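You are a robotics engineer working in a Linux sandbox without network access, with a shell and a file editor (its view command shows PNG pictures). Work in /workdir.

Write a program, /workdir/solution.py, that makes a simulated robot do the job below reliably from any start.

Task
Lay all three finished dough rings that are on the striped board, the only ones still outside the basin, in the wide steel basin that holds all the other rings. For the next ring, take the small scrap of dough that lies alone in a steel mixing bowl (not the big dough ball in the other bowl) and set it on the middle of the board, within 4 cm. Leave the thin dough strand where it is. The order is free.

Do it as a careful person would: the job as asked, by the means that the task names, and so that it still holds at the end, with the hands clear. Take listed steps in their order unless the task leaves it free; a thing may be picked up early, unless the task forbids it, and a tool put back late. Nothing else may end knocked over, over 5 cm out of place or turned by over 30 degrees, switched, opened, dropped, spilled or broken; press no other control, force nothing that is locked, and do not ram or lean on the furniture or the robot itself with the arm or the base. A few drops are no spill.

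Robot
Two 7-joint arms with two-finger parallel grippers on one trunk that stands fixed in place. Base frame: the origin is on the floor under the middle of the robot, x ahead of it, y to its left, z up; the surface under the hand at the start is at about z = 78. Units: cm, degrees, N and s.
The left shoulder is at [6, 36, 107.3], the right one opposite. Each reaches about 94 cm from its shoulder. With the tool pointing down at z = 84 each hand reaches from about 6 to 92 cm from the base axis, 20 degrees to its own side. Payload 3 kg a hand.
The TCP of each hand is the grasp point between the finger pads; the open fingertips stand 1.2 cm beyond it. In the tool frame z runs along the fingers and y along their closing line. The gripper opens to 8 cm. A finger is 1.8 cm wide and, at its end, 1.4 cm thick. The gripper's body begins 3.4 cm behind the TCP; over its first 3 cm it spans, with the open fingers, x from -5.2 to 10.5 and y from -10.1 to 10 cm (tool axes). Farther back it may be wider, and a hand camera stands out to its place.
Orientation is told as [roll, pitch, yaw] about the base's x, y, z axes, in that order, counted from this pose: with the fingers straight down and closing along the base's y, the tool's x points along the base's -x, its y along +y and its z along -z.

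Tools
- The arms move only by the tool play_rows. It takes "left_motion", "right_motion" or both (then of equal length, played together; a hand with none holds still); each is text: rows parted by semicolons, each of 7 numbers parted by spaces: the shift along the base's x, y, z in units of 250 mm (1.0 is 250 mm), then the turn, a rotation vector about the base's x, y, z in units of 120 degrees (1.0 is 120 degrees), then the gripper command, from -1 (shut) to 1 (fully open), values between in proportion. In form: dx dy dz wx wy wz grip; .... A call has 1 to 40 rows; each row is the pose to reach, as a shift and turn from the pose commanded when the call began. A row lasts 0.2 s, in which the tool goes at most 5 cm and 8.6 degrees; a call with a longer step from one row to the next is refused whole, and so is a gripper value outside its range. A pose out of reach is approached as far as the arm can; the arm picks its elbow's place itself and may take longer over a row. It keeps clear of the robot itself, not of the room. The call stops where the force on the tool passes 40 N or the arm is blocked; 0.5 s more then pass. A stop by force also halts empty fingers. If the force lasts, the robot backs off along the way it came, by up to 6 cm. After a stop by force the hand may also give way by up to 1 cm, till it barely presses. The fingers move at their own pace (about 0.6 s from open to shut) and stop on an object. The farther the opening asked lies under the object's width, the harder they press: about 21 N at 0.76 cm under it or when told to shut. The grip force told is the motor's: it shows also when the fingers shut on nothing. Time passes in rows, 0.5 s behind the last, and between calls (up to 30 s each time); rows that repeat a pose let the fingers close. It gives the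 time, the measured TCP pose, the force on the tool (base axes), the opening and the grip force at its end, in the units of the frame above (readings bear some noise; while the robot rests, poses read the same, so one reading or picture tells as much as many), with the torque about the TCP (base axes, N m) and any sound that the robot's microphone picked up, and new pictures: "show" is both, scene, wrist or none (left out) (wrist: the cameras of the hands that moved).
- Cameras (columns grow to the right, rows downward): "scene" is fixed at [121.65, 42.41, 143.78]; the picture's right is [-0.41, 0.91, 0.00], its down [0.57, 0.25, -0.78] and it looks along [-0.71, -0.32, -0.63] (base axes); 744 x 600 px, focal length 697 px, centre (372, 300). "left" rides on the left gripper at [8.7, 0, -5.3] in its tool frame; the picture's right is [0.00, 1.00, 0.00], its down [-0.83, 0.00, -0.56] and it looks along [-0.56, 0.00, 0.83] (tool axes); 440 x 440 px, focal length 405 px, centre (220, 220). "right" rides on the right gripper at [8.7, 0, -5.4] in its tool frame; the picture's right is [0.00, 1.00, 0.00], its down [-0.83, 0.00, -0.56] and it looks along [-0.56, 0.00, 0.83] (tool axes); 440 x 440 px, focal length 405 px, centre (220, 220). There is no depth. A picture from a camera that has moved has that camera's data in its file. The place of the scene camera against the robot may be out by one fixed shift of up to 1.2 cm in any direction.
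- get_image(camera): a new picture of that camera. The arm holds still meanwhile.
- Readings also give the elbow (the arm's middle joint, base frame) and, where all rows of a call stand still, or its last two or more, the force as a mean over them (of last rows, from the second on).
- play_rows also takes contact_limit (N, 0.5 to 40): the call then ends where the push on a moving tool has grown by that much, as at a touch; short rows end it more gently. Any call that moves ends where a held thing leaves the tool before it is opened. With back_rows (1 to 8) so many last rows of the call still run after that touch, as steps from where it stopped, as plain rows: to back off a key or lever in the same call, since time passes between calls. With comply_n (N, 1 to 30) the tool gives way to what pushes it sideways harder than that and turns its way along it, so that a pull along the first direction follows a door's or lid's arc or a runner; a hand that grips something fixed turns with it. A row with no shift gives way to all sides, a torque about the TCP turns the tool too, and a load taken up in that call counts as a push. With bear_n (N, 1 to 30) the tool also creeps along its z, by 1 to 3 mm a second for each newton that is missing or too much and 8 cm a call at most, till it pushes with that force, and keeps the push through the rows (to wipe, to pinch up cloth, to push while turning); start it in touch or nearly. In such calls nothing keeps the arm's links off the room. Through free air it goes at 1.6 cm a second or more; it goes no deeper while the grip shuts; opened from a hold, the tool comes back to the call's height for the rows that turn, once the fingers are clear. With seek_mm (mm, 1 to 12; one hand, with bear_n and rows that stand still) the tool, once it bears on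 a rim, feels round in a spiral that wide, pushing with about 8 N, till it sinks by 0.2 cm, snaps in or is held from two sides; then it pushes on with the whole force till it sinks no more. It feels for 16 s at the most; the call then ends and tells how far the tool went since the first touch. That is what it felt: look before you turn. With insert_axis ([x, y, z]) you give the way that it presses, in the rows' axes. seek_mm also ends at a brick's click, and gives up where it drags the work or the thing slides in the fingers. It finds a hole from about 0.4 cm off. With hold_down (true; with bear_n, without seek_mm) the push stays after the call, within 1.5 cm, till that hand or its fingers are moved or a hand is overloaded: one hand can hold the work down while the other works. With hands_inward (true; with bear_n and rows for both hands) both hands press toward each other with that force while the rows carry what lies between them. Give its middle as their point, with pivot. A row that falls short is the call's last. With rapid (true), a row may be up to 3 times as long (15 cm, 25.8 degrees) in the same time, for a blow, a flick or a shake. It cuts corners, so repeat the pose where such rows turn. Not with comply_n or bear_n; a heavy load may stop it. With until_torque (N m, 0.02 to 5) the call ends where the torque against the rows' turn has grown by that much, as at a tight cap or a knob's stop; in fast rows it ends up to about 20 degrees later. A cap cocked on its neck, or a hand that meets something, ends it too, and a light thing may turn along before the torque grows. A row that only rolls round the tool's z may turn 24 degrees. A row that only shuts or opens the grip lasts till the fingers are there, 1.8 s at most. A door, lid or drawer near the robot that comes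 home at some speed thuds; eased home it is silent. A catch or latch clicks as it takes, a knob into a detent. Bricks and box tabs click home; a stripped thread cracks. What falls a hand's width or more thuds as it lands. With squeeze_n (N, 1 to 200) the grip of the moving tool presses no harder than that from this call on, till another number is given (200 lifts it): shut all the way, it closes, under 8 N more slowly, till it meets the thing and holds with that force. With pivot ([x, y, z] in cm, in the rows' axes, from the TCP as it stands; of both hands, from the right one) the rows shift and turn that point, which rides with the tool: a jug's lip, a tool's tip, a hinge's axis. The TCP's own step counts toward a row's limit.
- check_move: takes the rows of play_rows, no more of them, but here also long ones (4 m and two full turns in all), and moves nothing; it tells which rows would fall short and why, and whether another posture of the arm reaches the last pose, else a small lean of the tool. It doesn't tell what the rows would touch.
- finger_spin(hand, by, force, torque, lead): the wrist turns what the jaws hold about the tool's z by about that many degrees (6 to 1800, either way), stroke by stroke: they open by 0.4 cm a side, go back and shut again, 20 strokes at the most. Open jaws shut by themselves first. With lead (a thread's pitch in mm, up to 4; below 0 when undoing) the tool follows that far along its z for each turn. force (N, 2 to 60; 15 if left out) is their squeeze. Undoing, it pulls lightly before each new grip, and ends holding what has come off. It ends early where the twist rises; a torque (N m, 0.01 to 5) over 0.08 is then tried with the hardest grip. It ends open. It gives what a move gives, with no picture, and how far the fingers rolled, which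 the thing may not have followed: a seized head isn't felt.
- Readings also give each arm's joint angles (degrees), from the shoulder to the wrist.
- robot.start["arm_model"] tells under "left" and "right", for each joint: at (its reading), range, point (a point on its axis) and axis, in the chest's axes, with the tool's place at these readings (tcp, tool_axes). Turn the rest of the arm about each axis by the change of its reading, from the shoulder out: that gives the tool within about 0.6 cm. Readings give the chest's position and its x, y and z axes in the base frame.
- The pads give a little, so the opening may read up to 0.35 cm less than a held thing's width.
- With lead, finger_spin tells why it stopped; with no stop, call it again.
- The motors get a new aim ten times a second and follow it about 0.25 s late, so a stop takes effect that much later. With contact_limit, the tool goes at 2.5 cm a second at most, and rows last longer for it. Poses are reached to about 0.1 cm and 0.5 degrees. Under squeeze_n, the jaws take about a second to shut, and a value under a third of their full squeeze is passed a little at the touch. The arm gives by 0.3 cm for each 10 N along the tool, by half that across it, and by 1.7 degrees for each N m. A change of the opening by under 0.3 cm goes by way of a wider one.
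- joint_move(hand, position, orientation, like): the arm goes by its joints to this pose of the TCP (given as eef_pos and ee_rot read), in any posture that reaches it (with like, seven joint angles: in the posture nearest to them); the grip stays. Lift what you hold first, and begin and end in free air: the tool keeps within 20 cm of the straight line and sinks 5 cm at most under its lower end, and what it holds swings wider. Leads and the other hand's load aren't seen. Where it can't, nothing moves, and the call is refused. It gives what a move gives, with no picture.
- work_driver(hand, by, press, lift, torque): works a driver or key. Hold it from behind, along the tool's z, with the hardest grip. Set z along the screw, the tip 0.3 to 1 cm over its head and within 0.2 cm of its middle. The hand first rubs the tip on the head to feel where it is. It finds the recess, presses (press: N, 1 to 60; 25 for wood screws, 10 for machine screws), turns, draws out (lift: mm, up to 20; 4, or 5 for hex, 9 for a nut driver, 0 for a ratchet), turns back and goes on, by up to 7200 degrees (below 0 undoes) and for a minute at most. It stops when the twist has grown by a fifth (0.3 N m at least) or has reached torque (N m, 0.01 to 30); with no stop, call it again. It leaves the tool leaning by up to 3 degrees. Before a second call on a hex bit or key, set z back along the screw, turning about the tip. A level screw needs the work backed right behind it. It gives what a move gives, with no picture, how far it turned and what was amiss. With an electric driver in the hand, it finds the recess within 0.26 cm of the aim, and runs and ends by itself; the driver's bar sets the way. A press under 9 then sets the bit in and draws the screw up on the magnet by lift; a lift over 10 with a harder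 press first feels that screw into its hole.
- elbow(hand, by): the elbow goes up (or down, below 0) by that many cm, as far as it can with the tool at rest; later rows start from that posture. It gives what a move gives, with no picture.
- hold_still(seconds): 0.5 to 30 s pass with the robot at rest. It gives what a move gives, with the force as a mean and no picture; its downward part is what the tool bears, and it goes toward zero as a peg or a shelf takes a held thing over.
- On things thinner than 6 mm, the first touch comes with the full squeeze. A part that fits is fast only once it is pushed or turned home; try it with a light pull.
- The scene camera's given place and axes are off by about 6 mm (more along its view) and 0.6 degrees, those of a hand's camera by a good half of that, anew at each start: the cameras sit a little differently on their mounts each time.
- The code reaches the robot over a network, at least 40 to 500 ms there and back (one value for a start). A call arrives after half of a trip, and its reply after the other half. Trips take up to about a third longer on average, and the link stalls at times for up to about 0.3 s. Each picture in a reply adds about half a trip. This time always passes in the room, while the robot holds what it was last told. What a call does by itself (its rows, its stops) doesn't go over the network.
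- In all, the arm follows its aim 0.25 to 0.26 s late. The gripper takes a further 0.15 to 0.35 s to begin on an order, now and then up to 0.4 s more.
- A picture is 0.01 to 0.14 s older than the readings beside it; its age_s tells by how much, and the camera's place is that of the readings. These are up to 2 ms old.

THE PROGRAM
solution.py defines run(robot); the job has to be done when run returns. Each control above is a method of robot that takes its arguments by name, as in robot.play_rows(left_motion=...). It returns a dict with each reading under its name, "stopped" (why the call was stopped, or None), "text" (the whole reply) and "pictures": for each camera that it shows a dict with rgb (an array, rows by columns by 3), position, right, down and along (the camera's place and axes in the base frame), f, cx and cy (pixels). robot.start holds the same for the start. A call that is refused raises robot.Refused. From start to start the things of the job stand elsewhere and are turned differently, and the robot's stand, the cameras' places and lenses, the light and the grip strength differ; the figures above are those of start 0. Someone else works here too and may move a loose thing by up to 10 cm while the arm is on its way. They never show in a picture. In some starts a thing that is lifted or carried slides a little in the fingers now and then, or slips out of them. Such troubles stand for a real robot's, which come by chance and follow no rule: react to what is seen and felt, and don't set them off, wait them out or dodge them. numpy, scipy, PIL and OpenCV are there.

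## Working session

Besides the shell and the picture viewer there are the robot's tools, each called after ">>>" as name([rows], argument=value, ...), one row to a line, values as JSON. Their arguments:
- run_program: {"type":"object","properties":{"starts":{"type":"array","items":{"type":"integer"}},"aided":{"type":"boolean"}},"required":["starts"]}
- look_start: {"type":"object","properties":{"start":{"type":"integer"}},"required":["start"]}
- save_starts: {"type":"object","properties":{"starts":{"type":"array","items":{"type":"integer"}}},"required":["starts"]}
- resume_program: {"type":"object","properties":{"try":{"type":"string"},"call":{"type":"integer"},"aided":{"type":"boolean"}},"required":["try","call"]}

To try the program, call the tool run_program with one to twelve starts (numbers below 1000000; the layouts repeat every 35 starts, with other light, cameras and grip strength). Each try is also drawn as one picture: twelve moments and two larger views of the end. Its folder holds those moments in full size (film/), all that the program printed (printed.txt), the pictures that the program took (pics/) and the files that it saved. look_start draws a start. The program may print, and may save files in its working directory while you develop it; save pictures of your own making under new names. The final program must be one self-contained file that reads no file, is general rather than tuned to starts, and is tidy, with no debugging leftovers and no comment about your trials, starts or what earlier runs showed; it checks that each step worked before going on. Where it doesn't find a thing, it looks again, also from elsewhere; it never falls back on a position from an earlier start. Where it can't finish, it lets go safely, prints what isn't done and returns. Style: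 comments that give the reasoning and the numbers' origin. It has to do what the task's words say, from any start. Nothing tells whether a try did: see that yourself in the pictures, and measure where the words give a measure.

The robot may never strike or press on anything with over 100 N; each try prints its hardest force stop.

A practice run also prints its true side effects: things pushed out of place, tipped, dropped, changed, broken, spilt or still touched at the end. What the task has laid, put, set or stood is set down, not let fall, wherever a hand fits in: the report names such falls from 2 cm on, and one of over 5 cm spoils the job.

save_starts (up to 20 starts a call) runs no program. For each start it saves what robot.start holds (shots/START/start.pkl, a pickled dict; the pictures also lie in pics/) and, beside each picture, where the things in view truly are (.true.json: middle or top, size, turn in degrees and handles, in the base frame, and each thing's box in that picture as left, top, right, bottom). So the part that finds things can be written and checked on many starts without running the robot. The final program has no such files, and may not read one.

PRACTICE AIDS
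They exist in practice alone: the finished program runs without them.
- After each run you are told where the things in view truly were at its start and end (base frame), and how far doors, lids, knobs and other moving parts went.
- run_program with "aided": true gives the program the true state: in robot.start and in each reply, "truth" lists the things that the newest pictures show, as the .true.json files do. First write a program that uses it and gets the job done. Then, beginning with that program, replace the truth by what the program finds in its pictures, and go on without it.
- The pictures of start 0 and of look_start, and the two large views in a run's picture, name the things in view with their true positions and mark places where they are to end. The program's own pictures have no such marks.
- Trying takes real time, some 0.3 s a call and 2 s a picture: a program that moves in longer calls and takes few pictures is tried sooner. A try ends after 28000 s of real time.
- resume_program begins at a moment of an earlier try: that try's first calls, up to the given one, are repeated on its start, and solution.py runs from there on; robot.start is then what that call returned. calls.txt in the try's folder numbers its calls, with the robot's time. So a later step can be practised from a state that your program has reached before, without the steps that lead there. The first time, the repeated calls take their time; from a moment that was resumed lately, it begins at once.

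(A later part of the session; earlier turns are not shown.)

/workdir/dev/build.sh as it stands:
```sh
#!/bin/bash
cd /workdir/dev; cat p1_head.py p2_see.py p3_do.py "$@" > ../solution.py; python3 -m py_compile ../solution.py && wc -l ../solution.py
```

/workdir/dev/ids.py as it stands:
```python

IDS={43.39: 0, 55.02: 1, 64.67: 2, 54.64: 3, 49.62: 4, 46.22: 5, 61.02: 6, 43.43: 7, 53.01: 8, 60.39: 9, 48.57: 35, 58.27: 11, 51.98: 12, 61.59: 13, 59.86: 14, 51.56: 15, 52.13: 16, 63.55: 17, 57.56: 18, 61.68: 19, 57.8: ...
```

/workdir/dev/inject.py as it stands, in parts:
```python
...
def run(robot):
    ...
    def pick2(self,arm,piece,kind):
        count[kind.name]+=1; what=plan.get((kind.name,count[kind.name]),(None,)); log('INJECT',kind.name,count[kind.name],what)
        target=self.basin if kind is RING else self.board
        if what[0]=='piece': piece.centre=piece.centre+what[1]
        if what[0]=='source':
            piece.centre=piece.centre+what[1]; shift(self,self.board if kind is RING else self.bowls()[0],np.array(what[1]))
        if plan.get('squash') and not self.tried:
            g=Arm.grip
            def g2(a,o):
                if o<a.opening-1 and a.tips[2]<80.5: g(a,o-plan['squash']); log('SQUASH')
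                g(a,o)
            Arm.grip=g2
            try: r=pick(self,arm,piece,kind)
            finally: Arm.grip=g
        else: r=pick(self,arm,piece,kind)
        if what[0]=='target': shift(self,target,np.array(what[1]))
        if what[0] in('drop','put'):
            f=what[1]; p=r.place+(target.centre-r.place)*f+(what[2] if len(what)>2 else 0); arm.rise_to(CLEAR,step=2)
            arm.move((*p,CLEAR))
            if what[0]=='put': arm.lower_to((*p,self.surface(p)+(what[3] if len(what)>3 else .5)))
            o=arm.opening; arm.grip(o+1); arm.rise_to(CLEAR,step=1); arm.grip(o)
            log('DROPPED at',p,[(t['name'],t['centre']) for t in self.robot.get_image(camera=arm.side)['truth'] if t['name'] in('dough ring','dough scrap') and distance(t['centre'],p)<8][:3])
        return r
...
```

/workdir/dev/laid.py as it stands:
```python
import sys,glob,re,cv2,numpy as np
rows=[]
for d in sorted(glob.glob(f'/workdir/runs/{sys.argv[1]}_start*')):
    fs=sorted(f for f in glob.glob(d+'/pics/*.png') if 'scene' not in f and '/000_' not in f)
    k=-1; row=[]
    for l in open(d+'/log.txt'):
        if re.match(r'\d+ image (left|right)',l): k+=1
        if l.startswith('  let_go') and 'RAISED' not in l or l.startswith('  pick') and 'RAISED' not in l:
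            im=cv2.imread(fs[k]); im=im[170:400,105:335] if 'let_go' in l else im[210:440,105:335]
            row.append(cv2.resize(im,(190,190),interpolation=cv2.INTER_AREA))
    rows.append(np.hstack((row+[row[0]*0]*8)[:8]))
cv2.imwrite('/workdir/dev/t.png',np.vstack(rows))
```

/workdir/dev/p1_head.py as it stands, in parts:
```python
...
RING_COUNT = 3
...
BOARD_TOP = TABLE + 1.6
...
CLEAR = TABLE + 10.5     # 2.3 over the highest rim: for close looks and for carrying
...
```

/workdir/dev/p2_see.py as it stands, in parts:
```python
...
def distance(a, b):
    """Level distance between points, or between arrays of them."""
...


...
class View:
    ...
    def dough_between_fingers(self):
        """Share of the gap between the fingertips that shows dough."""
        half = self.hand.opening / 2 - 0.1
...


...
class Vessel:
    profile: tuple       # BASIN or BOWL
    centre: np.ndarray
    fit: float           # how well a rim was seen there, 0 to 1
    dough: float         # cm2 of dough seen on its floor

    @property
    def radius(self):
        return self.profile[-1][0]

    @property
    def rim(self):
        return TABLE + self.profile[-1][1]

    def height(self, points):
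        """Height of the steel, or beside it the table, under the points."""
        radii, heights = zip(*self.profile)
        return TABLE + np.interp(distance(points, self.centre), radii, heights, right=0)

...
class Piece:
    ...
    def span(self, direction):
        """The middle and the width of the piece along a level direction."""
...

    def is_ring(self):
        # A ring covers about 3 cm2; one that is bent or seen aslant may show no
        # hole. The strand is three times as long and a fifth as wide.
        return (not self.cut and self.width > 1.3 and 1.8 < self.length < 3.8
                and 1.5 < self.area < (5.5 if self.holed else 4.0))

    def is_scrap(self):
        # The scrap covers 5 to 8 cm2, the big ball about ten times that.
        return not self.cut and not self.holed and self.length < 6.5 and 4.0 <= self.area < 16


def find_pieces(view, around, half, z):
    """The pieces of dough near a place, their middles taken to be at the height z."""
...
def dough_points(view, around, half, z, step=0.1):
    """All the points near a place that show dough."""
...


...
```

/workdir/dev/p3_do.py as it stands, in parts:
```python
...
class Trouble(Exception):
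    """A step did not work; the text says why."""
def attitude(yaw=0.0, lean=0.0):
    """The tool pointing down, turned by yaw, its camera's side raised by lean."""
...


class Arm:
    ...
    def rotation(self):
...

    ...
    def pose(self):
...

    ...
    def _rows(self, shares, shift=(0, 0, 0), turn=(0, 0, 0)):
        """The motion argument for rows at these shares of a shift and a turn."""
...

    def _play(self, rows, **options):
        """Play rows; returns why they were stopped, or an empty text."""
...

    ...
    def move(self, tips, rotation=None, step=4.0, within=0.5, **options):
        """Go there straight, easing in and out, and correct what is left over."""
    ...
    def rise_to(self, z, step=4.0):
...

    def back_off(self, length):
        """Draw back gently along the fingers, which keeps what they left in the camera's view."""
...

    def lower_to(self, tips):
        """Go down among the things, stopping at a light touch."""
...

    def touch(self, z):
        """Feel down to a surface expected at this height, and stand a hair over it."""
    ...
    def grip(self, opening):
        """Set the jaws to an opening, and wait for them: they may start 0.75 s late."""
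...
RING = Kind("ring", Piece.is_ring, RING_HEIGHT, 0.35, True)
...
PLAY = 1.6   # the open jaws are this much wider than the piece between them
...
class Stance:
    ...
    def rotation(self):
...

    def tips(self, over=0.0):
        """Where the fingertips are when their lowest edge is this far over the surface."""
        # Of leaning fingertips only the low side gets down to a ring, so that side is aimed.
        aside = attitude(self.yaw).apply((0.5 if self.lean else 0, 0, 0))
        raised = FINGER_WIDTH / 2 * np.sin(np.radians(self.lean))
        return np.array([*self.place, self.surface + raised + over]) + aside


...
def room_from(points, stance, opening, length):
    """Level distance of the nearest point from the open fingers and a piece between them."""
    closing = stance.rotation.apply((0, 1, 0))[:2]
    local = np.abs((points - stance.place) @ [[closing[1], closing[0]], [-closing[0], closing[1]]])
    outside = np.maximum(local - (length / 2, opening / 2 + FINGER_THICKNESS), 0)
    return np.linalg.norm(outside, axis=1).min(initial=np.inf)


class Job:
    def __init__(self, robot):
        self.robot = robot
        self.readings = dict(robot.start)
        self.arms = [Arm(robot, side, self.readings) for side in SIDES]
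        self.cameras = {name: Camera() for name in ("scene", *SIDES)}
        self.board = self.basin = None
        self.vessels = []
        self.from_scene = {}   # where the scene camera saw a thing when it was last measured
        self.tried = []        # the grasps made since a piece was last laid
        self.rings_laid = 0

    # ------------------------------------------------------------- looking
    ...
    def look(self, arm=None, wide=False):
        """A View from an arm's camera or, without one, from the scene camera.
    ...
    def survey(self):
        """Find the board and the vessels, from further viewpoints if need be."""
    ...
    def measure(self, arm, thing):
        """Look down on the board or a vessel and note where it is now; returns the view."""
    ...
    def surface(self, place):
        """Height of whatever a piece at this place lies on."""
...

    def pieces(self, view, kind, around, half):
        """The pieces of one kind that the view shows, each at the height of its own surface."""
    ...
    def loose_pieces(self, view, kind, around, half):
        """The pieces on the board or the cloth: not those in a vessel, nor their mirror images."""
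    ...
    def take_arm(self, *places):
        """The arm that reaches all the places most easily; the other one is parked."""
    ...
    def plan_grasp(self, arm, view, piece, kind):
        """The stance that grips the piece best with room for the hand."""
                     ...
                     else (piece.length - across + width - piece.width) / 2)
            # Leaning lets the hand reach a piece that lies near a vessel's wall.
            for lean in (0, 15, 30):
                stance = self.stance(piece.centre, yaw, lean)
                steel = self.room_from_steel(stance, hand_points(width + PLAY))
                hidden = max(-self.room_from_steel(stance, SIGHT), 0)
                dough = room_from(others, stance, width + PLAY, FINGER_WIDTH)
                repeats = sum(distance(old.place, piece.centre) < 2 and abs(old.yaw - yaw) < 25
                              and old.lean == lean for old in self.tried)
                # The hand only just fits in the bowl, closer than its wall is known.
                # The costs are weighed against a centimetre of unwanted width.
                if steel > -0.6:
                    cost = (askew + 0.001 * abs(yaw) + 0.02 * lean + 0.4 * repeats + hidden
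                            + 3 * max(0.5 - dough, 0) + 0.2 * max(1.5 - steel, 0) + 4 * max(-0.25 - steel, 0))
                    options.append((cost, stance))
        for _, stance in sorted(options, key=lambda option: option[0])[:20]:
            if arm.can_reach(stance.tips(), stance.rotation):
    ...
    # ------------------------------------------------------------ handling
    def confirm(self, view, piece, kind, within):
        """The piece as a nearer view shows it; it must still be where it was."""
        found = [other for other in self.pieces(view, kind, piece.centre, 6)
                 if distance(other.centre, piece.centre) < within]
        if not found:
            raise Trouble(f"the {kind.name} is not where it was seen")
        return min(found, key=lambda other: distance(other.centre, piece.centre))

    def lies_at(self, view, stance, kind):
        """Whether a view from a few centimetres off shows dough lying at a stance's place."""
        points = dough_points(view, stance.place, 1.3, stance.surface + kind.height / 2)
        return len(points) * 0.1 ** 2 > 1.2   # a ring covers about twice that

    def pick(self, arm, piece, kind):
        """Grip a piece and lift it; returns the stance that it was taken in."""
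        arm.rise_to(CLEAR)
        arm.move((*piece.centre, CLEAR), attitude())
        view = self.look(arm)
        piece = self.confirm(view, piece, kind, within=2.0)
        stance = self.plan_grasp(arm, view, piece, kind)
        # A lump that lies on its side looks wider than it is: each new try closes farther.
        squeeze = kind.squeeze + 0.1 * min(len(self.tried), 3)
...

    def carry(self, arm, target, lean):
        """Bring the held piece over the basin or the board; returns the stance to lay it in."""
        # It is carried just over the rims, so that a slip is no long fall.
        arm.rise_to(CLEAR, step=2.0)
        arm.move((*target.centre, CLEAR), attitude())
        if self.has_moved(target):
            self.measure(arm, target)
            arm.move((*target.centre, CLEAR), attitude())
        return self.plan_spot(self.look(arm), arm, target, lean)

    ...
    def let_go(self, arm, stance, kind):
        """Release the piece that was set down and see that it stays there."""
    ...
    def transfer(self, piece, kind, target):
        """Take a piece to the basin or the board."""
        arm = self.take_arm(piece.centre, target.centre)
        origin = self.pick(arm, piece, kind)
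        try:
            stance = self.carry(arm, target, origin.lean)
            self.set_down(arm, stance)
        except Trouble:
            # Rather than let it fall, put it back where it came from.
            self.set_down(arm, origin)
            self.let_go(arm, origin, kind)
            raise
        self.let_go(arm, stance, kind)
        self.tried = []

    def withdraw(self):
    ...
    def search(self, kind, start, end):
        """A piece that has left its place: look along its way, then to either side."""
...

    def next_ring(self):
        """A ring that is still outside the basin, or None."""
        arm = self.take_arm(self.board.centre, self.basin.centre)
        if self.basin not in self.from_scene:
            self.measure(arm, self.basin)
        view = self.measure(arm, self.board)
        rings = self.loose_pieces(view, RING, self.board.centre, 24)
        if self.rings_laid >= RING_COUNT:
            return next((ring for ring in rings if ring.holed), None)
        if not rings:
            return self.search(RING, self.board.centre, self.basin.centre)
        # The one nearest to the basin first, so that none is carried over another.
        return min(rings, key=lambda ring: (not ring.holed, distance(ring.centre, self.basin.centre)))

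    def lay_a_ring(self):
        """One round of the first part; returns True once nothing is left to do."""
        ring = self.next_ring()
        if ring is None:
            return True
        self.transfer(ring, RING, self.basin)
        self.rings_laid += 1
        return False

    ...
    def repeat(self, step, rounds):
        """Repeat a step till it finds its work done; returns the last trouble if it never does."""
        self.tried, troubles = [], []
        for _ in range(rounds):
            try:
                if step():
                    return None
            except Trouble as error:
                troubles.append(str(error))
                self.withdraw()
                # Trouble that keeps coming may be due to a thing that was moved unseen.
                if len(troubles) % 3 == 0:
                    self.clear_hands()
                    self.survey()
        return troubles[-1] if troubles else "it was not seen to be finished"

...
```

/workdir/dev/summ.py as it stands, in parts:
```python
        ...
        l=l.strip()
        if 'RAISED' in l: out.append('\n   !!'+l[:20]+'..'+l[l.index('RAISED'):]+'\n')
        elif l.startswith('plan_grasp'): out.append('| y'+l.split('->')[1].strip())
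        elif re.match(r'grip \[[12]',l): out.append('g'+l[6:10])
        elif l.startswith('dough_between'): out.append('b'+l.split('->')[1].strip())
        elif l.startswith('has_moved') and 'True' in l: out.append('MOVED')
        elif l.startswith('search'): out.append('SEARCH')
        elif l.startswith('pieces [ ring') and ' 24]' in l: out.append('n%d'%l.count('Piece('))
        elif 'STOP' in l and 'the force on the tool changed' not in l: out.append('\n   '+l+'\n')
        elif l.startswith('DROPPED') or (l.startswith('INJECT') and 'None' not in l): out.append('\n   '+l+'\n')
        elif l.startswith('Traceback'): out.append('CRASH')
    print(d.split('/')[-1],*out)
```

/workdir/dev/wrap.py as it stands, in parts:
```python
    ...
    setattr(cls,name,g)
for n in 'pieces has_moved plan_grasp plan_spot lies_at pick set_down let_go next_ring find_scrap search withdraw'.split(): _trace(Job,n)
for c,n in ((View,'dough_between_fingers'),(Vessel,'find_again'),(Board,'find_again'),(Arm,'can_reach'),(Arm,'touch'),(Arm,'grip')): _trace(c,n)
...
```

View /workdir/dev/t.png

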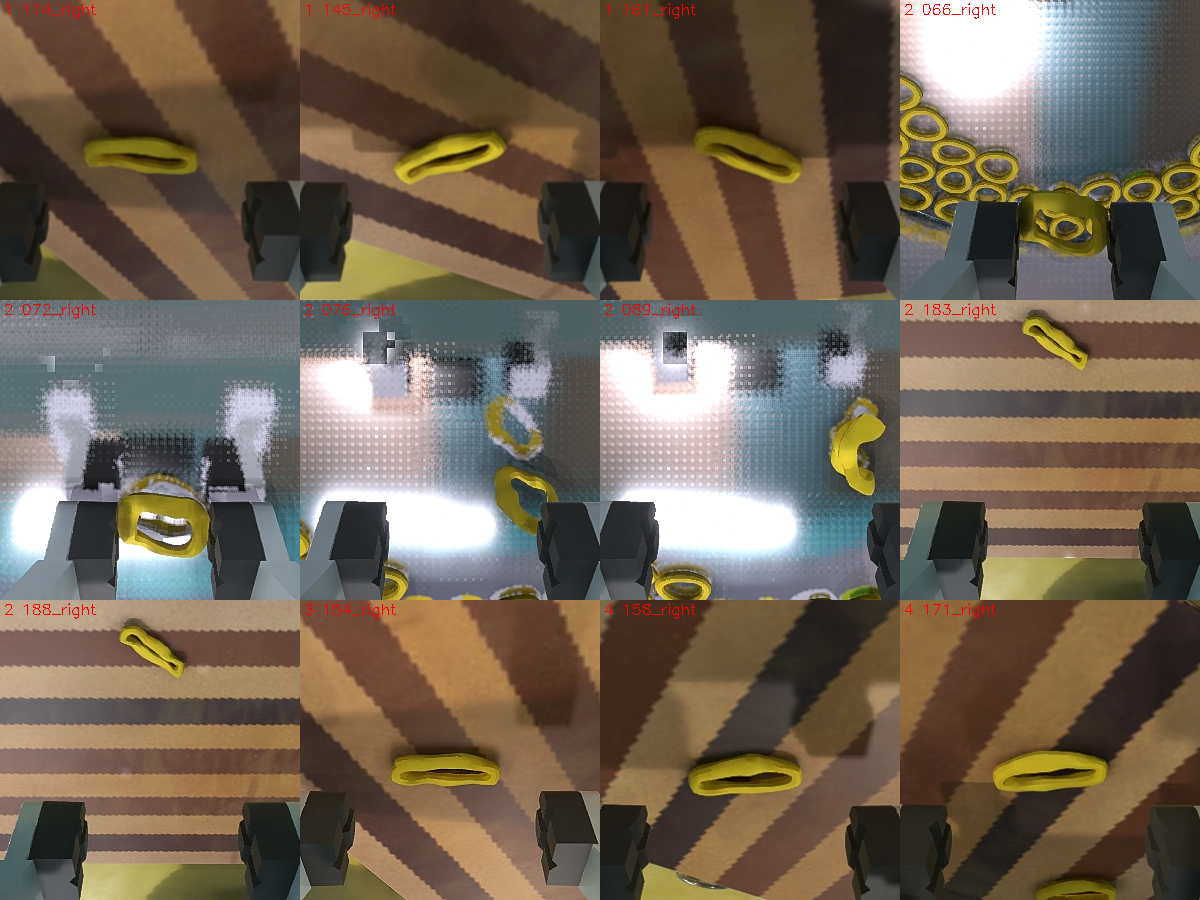

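```bash
cd /workdir/dev; python3 - <<'E'
s=open('p2_see.py').read()
a=s.index('    def is_ring(self):'); b=s.index('    def is_scrap(self):')
s=s[:a]+'''    def is_ring(self):
        # A ring covers about 3 cm2. One that was pressed flat may show no hole, but
        # it is still two strands thick; the loose strand is one thick and twice as long.
        stout = self.holed or (self.width > 0.9 and self.area > 0.7 * self.length)
        return not self.cut and stout and 1.8 < self.length < 4.2 and 1.5 < self.area < (5.5 if self.holed else 4.6)

'''+s[b:]
open('p2_see.py','w').write(s)
s=open('p3_do.py').read()
def rep(a,b):
    global s
    assert s.count(a)==1,(s.count(a),a)
    s=s.replace(a,b)
rep('''        self.tried = []        # the grasps made since a piece was last laid
        self.rings_laid = 0
''','''        self.blocked = []      # stances in which the hand did not get down to a piece
        self.grips = 0         # grips made since a piece was last laid
        self.heap = None       # the dough first seen in the basin, from the basin's middle
        self.rings_laid = 0
''')
rep('''and old.lean == lean for old in self.tried)''','''and old.lean == lean for old in self.blocked)''')
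a=s.index('    def confirm(self'); b=s.index('    def lies_at(')
s=s[:a]+'''    def piece_under(self, arm, stance, kind):
        """The piece at a stance's place, as the hand sees it from close by."""
        # Seen so much aslant, its outline tells where it is but hardly what it is.
        found = [piece for piece in find_pieces(self.look(arm), stance.place, 4, stance.surface + kind.height / 2)
                 if distance(piece.centre, stance.place) < 1.2]
        if not found:
            raise Trouble(f"the {kind.name} is not under the hand")
        return max(found, key=lambda piece: piece.area)

'''+s[b:]
a=s.index('    def pick(self'); b=s.index('    def carry(')
s=s[:a]+'''    def approach(self, arm, piece, kind, stance):
        """Bring the open fingers down on either side of a piece."""
        arm.grip(piece.span(stance.closing)[1] + PLAY)
        arm.move((*stance.place, CLEAR), stance.rotation)
        # A last look from just over it, so that no fingertip lands on dough that was moved.
        arm.lower_to(stance.tips(over=kind.height + 1.3))
        stance.place = self.piece_under(arm, stance, kind).centre
        arm.lower_to(stance.tips(over=kind.height + 0.5))
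        arm.touch(stance.tips()[2])

    def pick(self, arm, seen, kind):
        """Grip a piece that was seen from afar and lift it; returns the stance that it was taken in."""
        arm.rise_to(CLEAR)
        arm.move((*seen.centre, CLEAR), attitude())
        view = self.look(arm)
        near = [piece for piece in self.pieces(view, kind, seen.centre, 6) if distance(piece.centre, seen.centre) < 2]
        if not near:
            raise Trouble(f"the {kind.name} is not where it was seen")
        piece = min(near, key=lambda piece: distance(piece.centre, seen.centre))
        stance = self.plan_grasp(arm, view, piece, kind)
        try:
            self.approach(arm, piece, kind, stance)
        except Trouble:
            self.blocked.append(stance)
            raise

        # Between the pads its width is measured to about a millimetre.
        middle, width = self.piece_under(arm, stance, kind).span(stance.closing)
        arm.move(arm.tips + stance.closing * (middle - arm.tips @ stance.closing), step=0.2, within=0.1)
        # An oval held by its ends swings and falls out. Bending leaves a ring's mean
        # width as it is, so pressed back to that it is round again.
        width = min(width, piece.mean_width + 0.15)
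        # A lump that lies on its side looks wider than it is: each new grip closes farther.
        arm.grip(width - kind.squeeze - 0.07 * min(self.grips, 4))
        self.grips += 1

        # From here the camera sees past what the fingers hold to where it lay.
        arm.back_off(kind.height + 3.0)
        view = self.look(arm)
        if view.dough_between_fingers() < 0.15 or self.lies_at(view, stance, kind):
            raise Trouble(f"the {kind.name} did not come up with the hand")
        return stance

'''+s[b:]
rep('''    def tips(self, over=0.0):''','''    @property
    def closing(self):
        return self.rotation.apply((0, 1, 0))

    def tips(self, over=0.0):''')
rep('''    closing = stance.rotation.apply((0, 1, 0))[:2]
    local = np.abs((points - stance.place) @ [[closing[1], closing[0]], [-closing[0], closing[1]]])
''','''    x, y, _ = stance.closing
    local = np.abs((points - stance.place) @ [[y, x], [-x, y]])
''')
rep('''        self.let_go(arm, stance, kind)
        self.tried = []
''','''        self.let_go(arm, stance, kind)
        self.grips = 0
''')
rep('''        self.tried, troubles = [], []
''','''        self.grips, troubles = 0, []
''')
a=s.index('    def next_ring(self'); b=s.index('    def lay_a_ring(')
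s=s[:a]+'''    def rings_added(self, arm):
        """How many rings lie where the basin's floor was bare at first."""
        rings = self.pieces(self.measure(arm, self.basin), RING, self.basin.centre, 15)
        # An old ring's middle is within 0.8 of its own dough, give or take the basin's place.
        return sum(distance(self.heap, ring.centre - self.basin.centre).min(initial=np.inf) > 1.6 for ring in rings)

    def next_ring(self):
        """A ring that is still outside the basin, or None."""
        arm = self.take_arm(self.board.centre, self.basin.centre)
        if self.heap is None:
            view = self.measure(arm, self.basin)
            self.heap = dough_points(view, self.basin.centre, 18, self.surface(self.basin.centre)) - self.basin.centre
        rings = self.loose_pieces(self.measure(arm, self.board), RING, self.board.centre, 24)
        if self.rings_laid >= RING_COUNT:
            return next((ring for ring in rings if ring.holed), None)
        if rings:
            # The one nearest to the basin first, so that none is carried over another.
            return min(rings, key=lambda ring: (not ring.holed, distance(ring.centre, self.basin.centre)))
        # One is missing: it may have left the fingers over the basin, or else before it.
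        if self.rings_added(arm) >= RING_COUNT:
            self.rings_laid = RING_COUNT
            return None
        return self.search(RING, self.board.centre, self.basin.centre)

'''+s[b:]
open('p3_do.py','w').write(s)
s=open('inject.py').read()
s=s.replace("not self.tried","not self.grips")
open('inject.py','w').write(s)
s=open('wrap.py').read()
s=s.replace("pick set_down","pick rings_added piece_under set_down")
open('wrap.py','w').write(s)
s=open('summ.py').read()
s=s.replace("        elif l.startswith('search')","        elif l.startswith('rings_added'): out.append('ADDED'+l.split('->')[1])\n        elif l.startswith('search')")
s=s.replace("out.append('\\n   !!'+l[:20]+'..'+l[l.index('RAISED'):]+'\\n')","out.append('!!'+l[l.index('RAISED')+16:-2].replace('the ','')[:34]+'!!') if l[:4] in('pick','let_','find','next','set_') else 0")
s=s.replace("out.append('| y'+l.split('->')[1].strip())","out.append('| '+l.split('->')[1].split(']')[1].strip(' )'))")
s=s.replace("elif l.startswith('DROPPED') or (l.startswith('INJECT') and 'None' not in l): out.append('\\n   '+l+'\\n')","elif l.startswith('DROPPED'): out.append('<'+l[:70]+'>')")
open('summ.py','w').write(s)
E
cat > plans.py <<'E'
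PLANS={1:{'squash':.66},2:{'squash':.66},3:{'squash':.66},5:{('ring',1):('drop',.75)},6:{('ring',3):('drop',.97)}}
E
./build.sh wrap.py ids.py plans.py inject.py
```

```text
1063 ../solution.py
```

>>> run_program(starts=[1,2,3,5,6], aided=true)

```text
start 1: the program ran to its end; ended at 463 s after 280 calls; force stops 0; side effects: none; picture: runs/019_start1/film.png
truly, at the start (base frame, cm): dough scrap middle [71.2, 28.1, 79.2]; striped board top [44.0, 23.0, 79.6], turned 90.0 degrees; dough ring middle [42.0, 14.0, 79.8]; basin top [68.7, -12.5, 78.4], turned 90.0 degrees; dough ring middle [49.0, 17.0, 79.8]; dough ring middle [38.0, 19.0, 79.8]; steel mixing bowl middle [71.0, 28.0, 82.1], turned 90.0 degrees; steel mixing bowl middle [56.0, 52.5, 82.1], turned 90.0 degrees; dough strand middle [38.9, 32.0, 79.8]; striped board middle [44.0, 22.7, 78.8], turned 90.0 degrees; dough ball middle [56.5, 52.0, 80.5]; wide steel basin middle [68.7, -12.5, 82.0], turned 90.0 degrees; dough ring middle [66.7, -21.4, 78.6]; dough ring middle [66.1, -23.8, 78.6]; hanging ring middle [44.3, 6.5, 78.5], turned to -0.4 degrees (shut -1.0, open 100.0); dough ring middle [66.6, -26.3, 78.6]
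truly, at the end (base frame, cm): dough scrap middle [43.2, 22.9, 80.6]; striped board top [44.0, 23.0, 79.6], turned 90.0 degrees; dough ring middle [68.7, -12.7, 78.6]; basin top [68.7, -12.5, 78.4], turned 90.0 degrees; dough ring middle [71.9, -12.7, 79.0]; dough ring middle [64.6, -12.7, 78.7]
truly, parts that move: hanging ring turns from -1 (shut) to 100 (open) degrees: -0.4 at the start, -0.4 to -0.2 on the way, -0.4 at the end
Done: three rings laid in the basin, and the scrap set on the middle of the board.

start 2: the program ran to its end; ended at 495 s after 292 calls; force stops 0; side effects: none; picture: runs/019_start2/film.png
truly, at the start (base frame, cm): dough scrap middle [71.2, 18.1, 79.2]; striped board top [44.0, 13.0, 79.6], turned 90.0 degrees; dough ring middle [42.0, 4.0, 79.8]; basin top [68.7, -22.5, 78.4], turned 90.0 degrees; dough ring middle [49.0, 7.0, 79.8]; dough ring middle [38.0, 9.0, 79.8]; steel mixing bowl middle [71.0, 18.0, 82.1], turned 90.0 degrees; steel mixing bowl middle [56.0, 42.5, 82.1], turned 90.0 degrees; hanging ring middle [44.3, -3.5, 78.5], turned to -0.4 degrees (shut -1.0, open 100.0); wide steel basin middle [68.7, -22.5, 82.0], turned 90.0 degrees; dough ball middle [56.5, 42.0, 80.5]; striped board middle [44.0, 12.7, 78.8], turned 90.0 degrees; dough ring middle [67.7, -8.6, 78.6]; dough ring middle [68.8, -10.9, 78.6]; dough ring middle [66.7, -31.4, 78.6]; dough strand middle [38.9, 22.0, 79.8]
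truly, at the end (base frame, cm): dough scrap middle [43.7, 12.8, 80.5]; striped board top [44.0, 13.0, 79.6], turned 90.0 degrees; dough ring middle [68.8, -22.6, 78.7]; basin top [68.7, -22.5, 78.4], turned 90.0 degrees; dough ring middle [72.7, -22.4, 78.8]; dough ring middle [64.9, -22.8, 78.6]; wide steel basin middle [52.5, -59.8, 82.0], turned 90.0 degrees
truly, parts that move: hanging ring turns from -1 (shut) to 100 (open) degrees: -0.4 at the start, -0.4 to -0.2 on the way, -0.4 at the end
Done: three rings laid in the basin, and the scrap set on the middle of the board.

start 3: the program ran to its end; ended at 472 s after 286 calls; force stops 0; side effects: none; picture: runs/019_start3/film.png
truly, at the start (base frame, cm): dough scrap middle [71.2, 23.1, 79.2]; striped board top [44.0, 18.0, 79.6], turned 90.0 degrees; dough ring middle [42.0, 9.0, 79.8]; basin top [68.7, -17.5, 78.4], turned 90.0 degrees; dough ring middle [49.0, 12.0, 79.8]; dough ring middle [38.0, 14.0, 79.8]; steel mixing bowl middle [71.0, 23.0, 82.1], turned 90.0 degrees; striped board middle [44.0, 17.7, 78.8], turned 90.0 degrees; dough strand middle [38.9, 27.0, 79.8]; steel mixing bowl middle [56.0, 47.5, 82.1], turned 90.0 degrees; wide steel basin middle [68.7, -17.5, 82.0], turned 90.0 degrees; dough ball middle [56.5, 47.0, 80.5]; dough ring middle [68.8, -5.9, 78.6]; dough ring middle [73.9, -7.4, 78.6]; dough ring middle [71.7, -6.0, 78.6]; dough ring middle [76.0, -8.8, 78.6]
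truly, at the end (base frame, cm): dough scrap middle [43.2, 18.0, 80.5]; striped board top [44.0, 18.0, 79.6], turned 90.0 degrees; dough ring middle [64.4, -17.7, 78.6]; basin top [68.7, -17.5, 78.4], turned 90.0 degrees; dough ring middle [68.6, -17.5, 78.6]; dough ring middle [72.5, -17.7, 78.6]
truly, parts that move: hanging ring turns from -1 (shut) to 100 (open) degrees: -0.4 at the start, -0.4 to -0.2 on the way, -0.4 at the end
Done: three rings laid in the basin, and the scrap set on the middle of the board.

start 5: the program ran to its end; ended at 318 s after 171 calls; force stops 0; side effects: none; picture: runs/019_start5/film.png
truly, at the start (base frame, cm): dough scrap middle [71.2, 28.1, 79.2]; striped board top [44.0, 23.0, 79.6], turned 90.0 degrees; dough ring middle [42.0, 14.0, 79.8]; basin top [68.7, -12.5, 78.4], turned 90.0 degrees; dough ring middle [49.0, 17.0, 79.8]; dough ring middle [38.0, 19.0, 79.8]; dough strand middle [38.9, 32.0, 79.8]; striped board middle [44.0, 22.7, 78.8], turned 90.0 degrees; wide steel basin middle [68.7, -12.5, 82.0], turned 90.0 degrees; steel mixing bowl middle [56.0, 52.5, 82.1], turned 90.0 degrees; dough ring middle [66.7, -21.4, 78.6]; dough ring middle [66.1, -23.8, 78.6]; dough ball middle [56.5, 52.0, 80.5]; dough ring middle [66.6, -26.3, 78.6]; dough ring middle [69.4, -21.8, 78.6]; dough ring middle [68.6, -24.2, 78.6]
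truly, at the end (base frame, cm): dough scrap middle [43.6, 22.7, 80.4]; striped board top [44.0, 23.0, 79.6], turned 90.0 degrees; dough ring middle [65.4, -12.9, 78.6]; basin top [68.7, -12.5, 78.4], turned 90.0 degrees; dough ring middle [68.9, -12.7, 78.7]; dough ring middle [73.0, -12.8, 78.6]
truly, parts that move: hanging ring turns from -1 (shut) to 100 (open) degrees: -0.4 at the start, -0.4 to -0.2 on the way, -0.4 at the end
Done: three rings laid in the basin, and the scrap set on the middle of the board.

start 6: the program ran to its end; ended at 314 s after 173 calls; force stops 0; side effects: none; picture: runs/019_start6/film.png
truly, at the start (base frame, cm): dough scrap middle [71.2, 18.1, 79.2]; striped board top [44.0, 13.0, 79.6], turned 90.0 degrees; dough ring middle [42.0, 4.0, 79.8]; basin top [68.7, -22.5, 78.4], turned 90.0 degrees; dough ring middle [49.0, 7.0, 79.8]; dough ring middle [38.0, 9.0, 79.8]; steel mixing bowl middle [71.0, 18.0, 82.1], turned 90.0 degrees; wide steel basin middle [68.7, -22.5, 82.0], turned 90.0 degrees; dough ring middle [66.7, -31.4, 78.6]; dough ring middle [66.1, -33.8, 78.6]; dough ring middle [69.4, -31.8, 78.6]; dough ring middle [68.6, -34.2, 78.6]; dough ring middle [66.6, -36.3, 78.6]; dough ring middle [71.8, -30.7, 78.6]; dough ring middle [71.0, -33.8, 78.6]; dough ring middle [69.5, -36.4, 78.6]
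truly, at the end (base frame, cm): dough scrap middle [43.4, 12.7, 80.4]; striped board top [44.0, 13.0, 79.6], turned 90.0 degrees; dough ring middle [64.8, -22.7, 78.6]; basin top [68.7, -22.5, 78.4], turned 90.0 degrees; dough ring middle [68.7, -22.7, 78.6]; dough ring middle [63.4, -18.4, 78.7]; wide steel basin middle [52.5, -59.8, 82.0], turned 90.0 degrees
truly, parts that move: hanging ring turns from -1 (shut) to 100 (open) degrees: -0.4 at the start, -0.4 to -0.2 on the way, -0.4 at the end
Not done: the rings: 2 of 3 were set down in the basin; no other is to be seen outside it
```

```bash
cd /workdir; python3 dev/summ.py 019; python3 dev/laid.py 019
```

```text
019_start1 n3 | y-30 l0 g1.57 g2.23 b0.00 !!ring did not come up with hand!! n3 | y40 l0 g2.08 b0.60 b0.52 n2 | y50 l0 g1.49 g2.15 b0.00 !!ring did not come up with hand!! n2 | y-40 l0 g2.27 b0.56 b0.51 n1 | y60 l0 g1.86 g2.52 b0.00 !!ring did not come up with hand!! n1 | y-30 l0 g2.02 b0.39 MOVED b0.53 n0 | y-70 l0 g1.58 g2.24 b0.00 !!scrap did not come up with hand!! | y-60 l0 g1.58 b0.00 !!scrap did not come up with hand!! | y-60 l0 g1.23 b1.00 b1.00 g2.83
019_start2 n3 | y-40 l0 g1.54 g2.20 b0.00 !!ring did not come up with hand!! n3 | y50 l0 g2.39 b0.07 !!ring did not come up with hand!! n2 | y40 l0 g1.95 b0.00 !!ring did not come up with hand!! n3 | y10 l0 g1.91 b0.58 MOVED b0.61 n2 | y60 l0 g1.45 g2.11 b0.00 !!ring did not come up with hand!! n2 | y-30 l0 g2.26 b0.54 b0.59 n1 | y-10 l0 g1.82 g2.48 b0.00 !!ring did not come up with hand!! n1 | y-40 l0 g1.65 b0.61 b0.62 n0 | y-70 l0 g1.59 g2.25 b0.00 !!scrap did not come up with hand!! | y-60 l0 g1.59 b0.99 b0.99
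019_start3 n3 | y-30 l0 g1.54 g2.20 b0.00 !!ring did not come up with hand!! n3 | y70 l0 g2.34 b0.48 b0.50 n2 | y40 l0 g1.47 g2.13 b0.00 !!ring did not come up with hand!! n2 | y-60 l0 g2.35 b0.51 b0.55 n1 | y40 l0 g1.45 g2.11 b0.00 !!ring did not come up with hand!! n1 | y-50 l0 g2.27 b0.53 MOVED b0.53 n0 | y-80 l0 g1.55 g2.21 b0.00 !!scrap did not come up with hand!! | y-70 l0 g1.72 b0.00 !!scrap did not come up with hand!! | y-60 l0 g1.54 b1.00 b1.00
019_start5 n3 | y-30 l0 g2.16 b0.00 !!ring did not come up with hand!! n3 | y70 l0 g2.35 b0.54 b0.40 n2 | y40 l0 g2.13 b0.56 b0.46 n1 | y30 l0 g2.13 b0.55 b0.44 n0 | y-80 l0 g2.18 b0.97 b0.95
019_start6 n3 | y-30 l0 g2.18 b0.51 b0.49 n2 | y40 l0 g2.15 b0.55 b0.50 n1 | y50 l0 g2.16 b0.56 g2.16 <DROPPED at [ 67.7 -21.8] [('dough ring', [64.8, -22.7, 78.6]), ('dough> b0.00 !!ring slipped out on way!! n0 ADDED 2 SEARCH | y-70 l0 g2.29 b0.94 b0.93
```

View /workdir/dev/t.png

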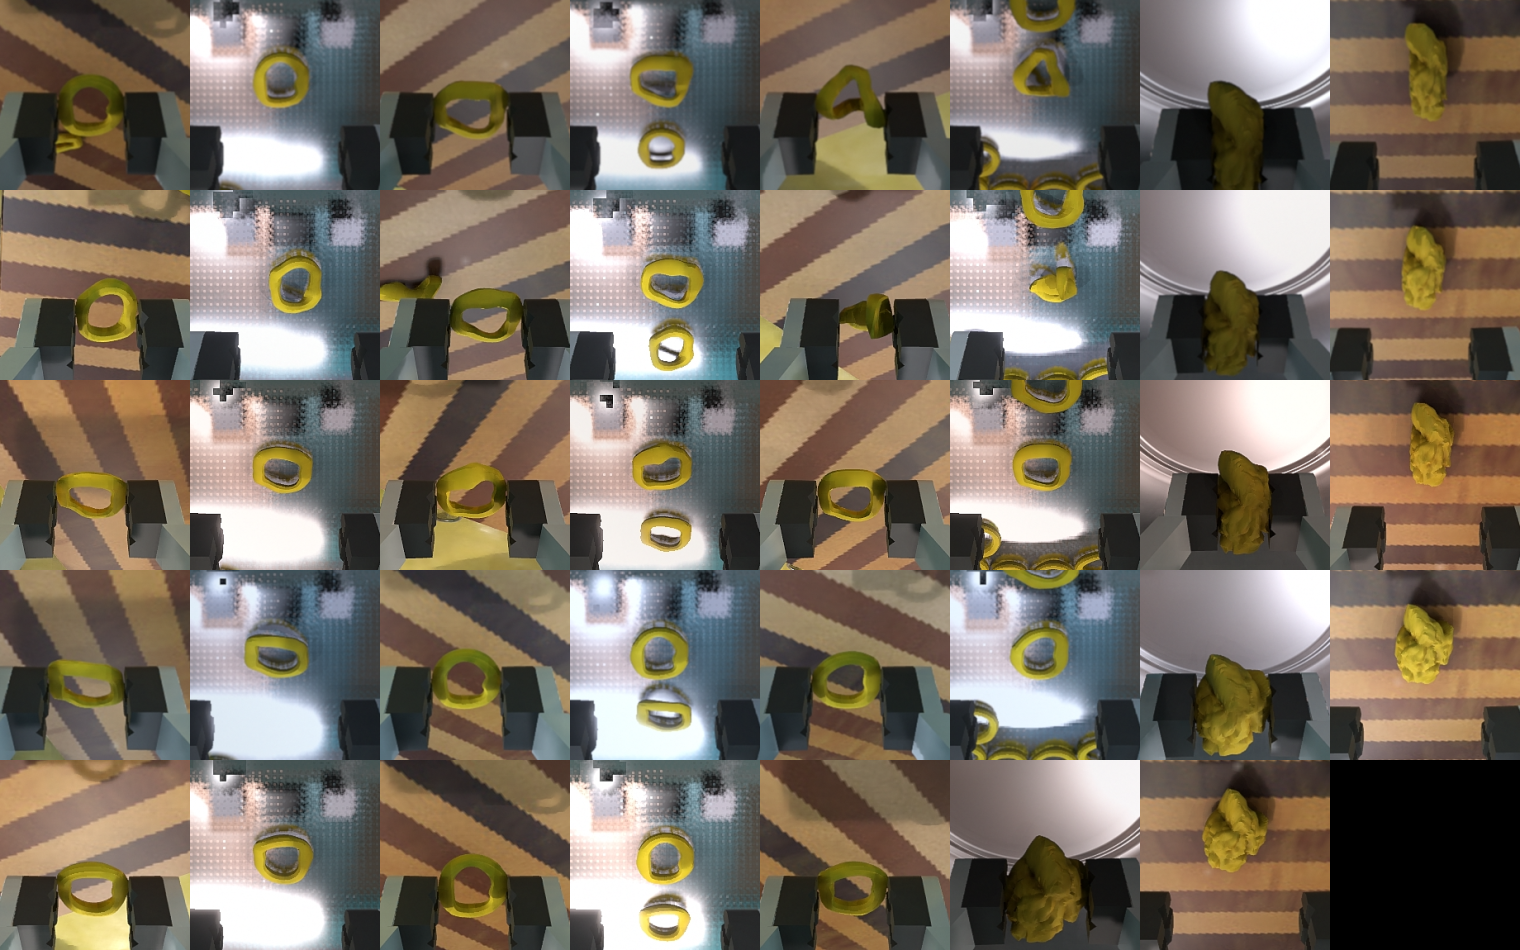

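```bash
cd /workdir/dev; python3 - <<'E'
s=open('p3_do.py').read()
a='''        if self.heap is None:
            view = self.measure(arm, self.basin)
            self.heap = dough_points(view, self.basin.centre, 18, self.surface(self.basin.centre)) - self.basin.centre
'''
b='''        if self.basin not in self.from_scene:
            view, middle = self.measure(arm, self.basin), self.basin.centre
            if self.heap is None:
                self.heap = dough_points(view, middle, 18, self.surface(middle)) - middle
'''
assert a in s; open('p3_do.py','w').write(s.replace(a,b))
E
cat > exp3.py <<'E'

def log(*a):
    with open('log.txt','a') as f: print(*a,file=f)
def ramp(arm,aim,step,**k):
    n=int(np.ceil((arm.opening-aim)/step)); v=list(np.linspace(arm.opening,aim,n+1)[1:]); arm.opening=aim
    arm._play({arm.side+'_motion':'; '.join(f'0 0 0 0 0 0 {o/4-1:.5f}' for o in v+[aim])},**k)
def run(robot):
    job=Job(robot); job.survey(); R=job.readings
    arm=job.take_arm(job.board.centre,job.basin.centre)
    rings=job.pieces(job.measure(arm,job.board),RING,job.board.centre,24)
    k=0
    for ring in rings:
        c=ring.centre
        arm.rise_to(CLEAR); arm.move((*c,CLEAR),attitude()); arm.grip(4.2)
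        c=min(job.pieces(job.look(arm),RING,c,6),key=lambda p:distance(p.centre,c)).centre
        arm.lower_to((*c,BOARD_TOP+1)); arm.touch(BOARD_TOP); z=arm.tips[2]+.02
        def piece():
            P=[p for p in find_pieces(job.look(arm),arm.tips,3,BOARD_TOP+.22) if distance(p.centre,arm.tips)<1.5]
            return max(P,key=lambda p:p.area)
        try:
          for i in range(16):
            yaw=(30,-60)[i%2]; mode=MODES[(k+k//len(MODES))%len(MODES)]; k+=1
            arm.move((*c,z+.8),step=.5); arm.move((*c,z+.8),attitude(yaw),within=.15); arm.move((*c,z),step=.25,within=.1)
            cl=attitude(yaw).apply((0,1,0)); p=piece(); m,w=p.span(cl)
            arm.move(arm.tips+cl*(m-arm.tips@cl),step=.2,within=.12)
            aim=min(w,2.6)-.35; t=R['clock']
            if mode=='A': arm.grip(aim)
            if mode=='R': ramp(arm,aim,.1)
            if mode=='T': ramp(arm,aim,.33)
            if mode=='Q': arm.opening=aim; arm._play(arm._rows([0,0,0]),squeeze_n=1.5)
            o=arm.pose.opening; f=R['right_gripper_force']; dt=R['clock']-t; zz=arm.tips[2]
            arm.opening=4.2; arm._play(arm._rows([0,0]),**({'squeeze_n':200} if mode=='Q' else {}))
            p=piece(); w2=p.span(cl)[1]; c=p.centre
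            log(mode,f'w {w:.2f} aim {aim:.2f} op {o:.2f} f {f} dt {dt:.1f} z {zz:.2f} after {w2:.2f} over {aim-w2:.2f}')
        except Exception as e: log('ERR',repr(e))
    arm.rise_to(CLEAR)
MODES='RTQ'
E
cat > st.py <<'E'
import re,glob,sys,numpy as np
R=[]
for r in sys.argv[1:]:
  for d in glob.glob(f'/workdir/runs/{r}_start*'):
    for l in open(d+'/log.txt'):
        m=re.match(r'(\w) w (\S+) aim (\S+) op (\S+) f (\S+) dt (\S+) z (\S+) after (\S+) over (\S+)',l)
        if m: R.append((m[1],*map(float,m.groups()[1:])))
        elif 'ERR' in l: print(l[:80].strip())
for mode in sorted({r[0] for r in R}):
    X=np.array([r[1:] for r in R if r[0]==mode])
    print(mode,len(X),'over top',np.sort(X[:,7])[::-1][:12],'med',np.median(X[:,7]),'op-aim',np.percentile(X[:,2]-X[:,1],[0,10,50,90,100]).round(2),'dt',np.percentile(X[:,4],[10,50,90]).round(1))
E
./build.sh exp3.py
```

```text
1016 ../solution.py
```

>>> run_program(starts=[19,15,6], aided=true)

```text
start 19: the program ran to its end; ended at 775 s after 398 calls; force stops 0; side effects: none; picture: runs/020_start19/film.png
truly, at the start (base frame, cm): dough scrap middle [71.2, 18.1, 79.2]; striped board top [44.0, 13.0, 79.6], turned 90.0 degrees; dough ring middle [42.0, 4.0, 79.8]; basin top [68.7, -22.5, 78.4], turned 90.0 degrees; dough ring middle [49.0, 7.0, 79.8]; dough ring middle [38.0, 9.0, 79.8]; wide steel basin middle [68.7, -22.5, 82.0], turned 90.0 degrees; dough ring middle [66.7, -31.4, 78.6]; steel mixing bowl middle [71.0, 18.0, 82.1], turned 90.0 degrees; steel mixing bowl middle [56.0, 42.5, 82.1], turned 90.0 degrees; dough ring middle [66.1, -33.8, 78.6]; dough ring middle [69.4, -31.8, 78.6]; dough ring middle [68.6, -34.2, 78.6]; dough ring middle [66.6, -36.3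, 78.6]; dough ring middle [71.8, -30.7, 78.6]; dough ring middle [71.0, -33.8, 78.6]
truly, at the end (base frame, cm): dough scrap middle [71.2, 18.1, 79.2]; striped board top [44.0, 13.0, 79.6], turned 90.0 degrees; dough ring middle [41.3, 4.0, 79.8]; basin top [68.7, -22.5, 78.4], turned 90.0 degrees; dough ring middle [47.8, 6.9, 80.0]; dough ring middle [37.4, 9.1, 79.9]; striped board middle [44.0, 12.7, 78.8], turned 90.0 degrees; hanging ring middle [44.3, -3.5, 78.5], turned to -0.4 degrees (shut -1.0, open 100.0); dough strand middle [38.9, 22.0, 79.8]; steel mixing bowl middle [71.0, 18.0, 82.1], turned 90.0 degrees; dough ring middle [67.7, -8.5, 78.6]; dough ring middle [70.1, -9.0, 78.6]; dough ring middle [68.8, -10.9, 78.6]; dough ring middle [72.6, -8.9, 78.6]; dough ring middle [71.7, -11.0, 78.6]; dough ring middle [74.9, -9.8, 78.6]
truly, parts that move: hanging ring turns from -1 (shut) to 100 (open) degrees: -0.4 at the start, -0.4 to -0.2 on the way, -0.4 at the end

start 15: the program ran to its end; ended at 759 s after 429 calls; force stops 0; side effects: none; picture: runs/020_start15/film.png
truly, at the start (base frame, cm): dough scrap middle [71.2, 18.1, 79.2]; striped board top [44.0, 13.0, 79.6], turned 90.0 degrees; dough ring middle [42.0, 4.0, 79.8]; basin top [68.7, -22.5, 78.4], turned 90.0 degrees; dough ring middle [49.0, 7.0, 79.8]; dough ring middle [38.0, 9.0, 79.8]; wide steel basin middle [68.7, -22.5, 82.0], turned 90.0 degrees; dough ring middle [66.7, -31.4, 78.6]; dough ring middle [66.1, -33.8, 78.6]; dough ring middle [69.4, -31.8, 78.6]; dough ring middle [68.6, -34.2, 78.6]; dough ring middle [66.6, -36.3, 78.6]; dough ring middle [71.8, -30.7, 78.6]; dough ring middle [71.0, -33.8, 78.6]; dough ring middle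 [69.5, -36.4, 78.6]; dough ring middle [73.9, -29.6, 78.6]
truly, at the end (base frame, cm): dough scrap middle [71.2, 18.1, 79.2]; striped board top [44.0, 13.0, 79.6], turned 90.0 degrees; dough ring middle [41.9, 3.9, 79.8]; basin top [68.7, -22.5, 78.4], turned 90.0 degrees; dough ring middle [48.7, 6.7, 79.9]; dough ring middle [38.1, 9.1, 80.0]; striped board middle [44.0, 12.7, 78.8], turned 90.0 degrees; hanging ring middle [44.3, -3.5, 78.5], turned to -0.4 degrees (shut -1.0, open 100.0); dough strand middle [38.9, 22.0, 79.8]; steel mixing bowl middle [71.0, 18.0, 82.1], turned 90.0 degrees; dough ring middle [67.7, -8.5, 78.6]; dough ring middle [70.1, -9.0, 78.6]; dough ring middle [68.8, -10.9, 78.6]; dough ring middle [72.6, -8.9, 78.6]; dough ring middle [71.7, -11.0, 78.6]; dough ring middle [74.9, -9.8, 78.6]
truly, parts that move: hanging ring turns from -1 (shut) to 100 (open) degrees: -0.4 at the start, -0.4 to -0.2 on the way, -0.4 at the end

start 6: the program ran to its end; ended at 731 s after 392 calls; force stops 0; side effects: none; picture: runs/020_start6/film.png
truly, at the start (base frame, cm): dough scrap middle [71.2, 18.1, 79.2]; striped board top [44.0, 13.0, 79.6], turned 90.0 degrees; dough ring middle [42.0, 4.0, 79.8]; basin top [68.7, -22.5, 78.4], turned 90.0 degrees; dough ring middle [49.0, 7.0, 79.8]; dough ring middle [38.0, 9.0, 79.8]; steel mixing bowl middle [71.0, 18.0, 82.1], turned 90.0 degrees; wide steel basin middle [68.7, -22.5, 82.0], turned 90.0 degrees; dough ring middle [66.7, -31.4, 78.6]; dough ring middle [66.1, -33.8, 78.6]; dough ring middle [69.4, -31.8, 78.6]; dough ring middle [68.6, -34.2, 78.6]; dough ring middle [66.6, -36.3, 78.6]; dough ring middle [71.8, -30.7, 78.6]; dough ring middle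 [71.0, -33.8, 78.6]; dough ring middle [69.5, -36.4, 78.6]
truly, at the end (base frame, cm): dough scrap middle [71.2, 18.1, 79.2]; striped board top [44.1, 13.1, 79.6], turned 90.0 degrees; dough ring middle [41.6, 4.3, 79.8]; basin top [68.7, -22.5, 78.4], turned 90.0 degrees; dough ring middle [48.2, 7.2, 79.8]; dough ring middle [38.1, 9.6, 79.9]; striped board middle [44.1, 12.7, 78.8], turned 90.0 degrees; hanging ring middle [44.4, -3.4, 78.5], turned to -0.4 degrees (shut -1.0, open 100.0); dough strand middle [39.0, 22.1, 79.8]; steel mixing bowl middle [71.0, 18.0, 82.1], turned 90.0 degrees; dough ring middle [67.7, -8.5, 78.6]; dough ring middle [70.1, -9.0, 78.6]; dough ring middle [68.8, -10.9, 78.6]; dough ring middle [72.6, -8.9, 78.6]; dough ring middle [71.7, -11.0, 78.6]; dough ring middle [74.9, -9.8, 78.6]
truly, parts that move: hanging ring turns from -1 (shut) to 100 (open) degrees: -0.4 at the start, -0.4 to -0.2 on the way, -0.4 at the end
```

```bash
cd /workdir; python3 dev/st.py 020
```

```text
Q 48 over top [ 0.25 -0.   -0.06 -0.06 -0.06 -0.07 -0.1  -0.1  -0.1  -0.11 -0.12 -0.12] med -0.185 op-aim [-0.22 -0.19 -0.03  0.03  0.31] dt [3.  3.8 4.6]
R 48 over top [ 0.52  0.01  0.01 -0.03 -0.03 -0.05 -0.05 -0.06 -0.06 -0.07 -0.09 -0.1 ] med -0.165 op-aim [-0.97 -0.09 -0.01  0.02  0.38] dt [6.  6.8 8.1]
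T 48 over top [ 0.54  0.02 -0.06 -0.08 -0.1  -0.11 -0.14 -0.15 -0.16 -0.17 -0.17 -0.17] med -0.2 op-aim [-0.95 -0.04  0.    0.06  0.28] dt [2.6 3.2 7.5]
```

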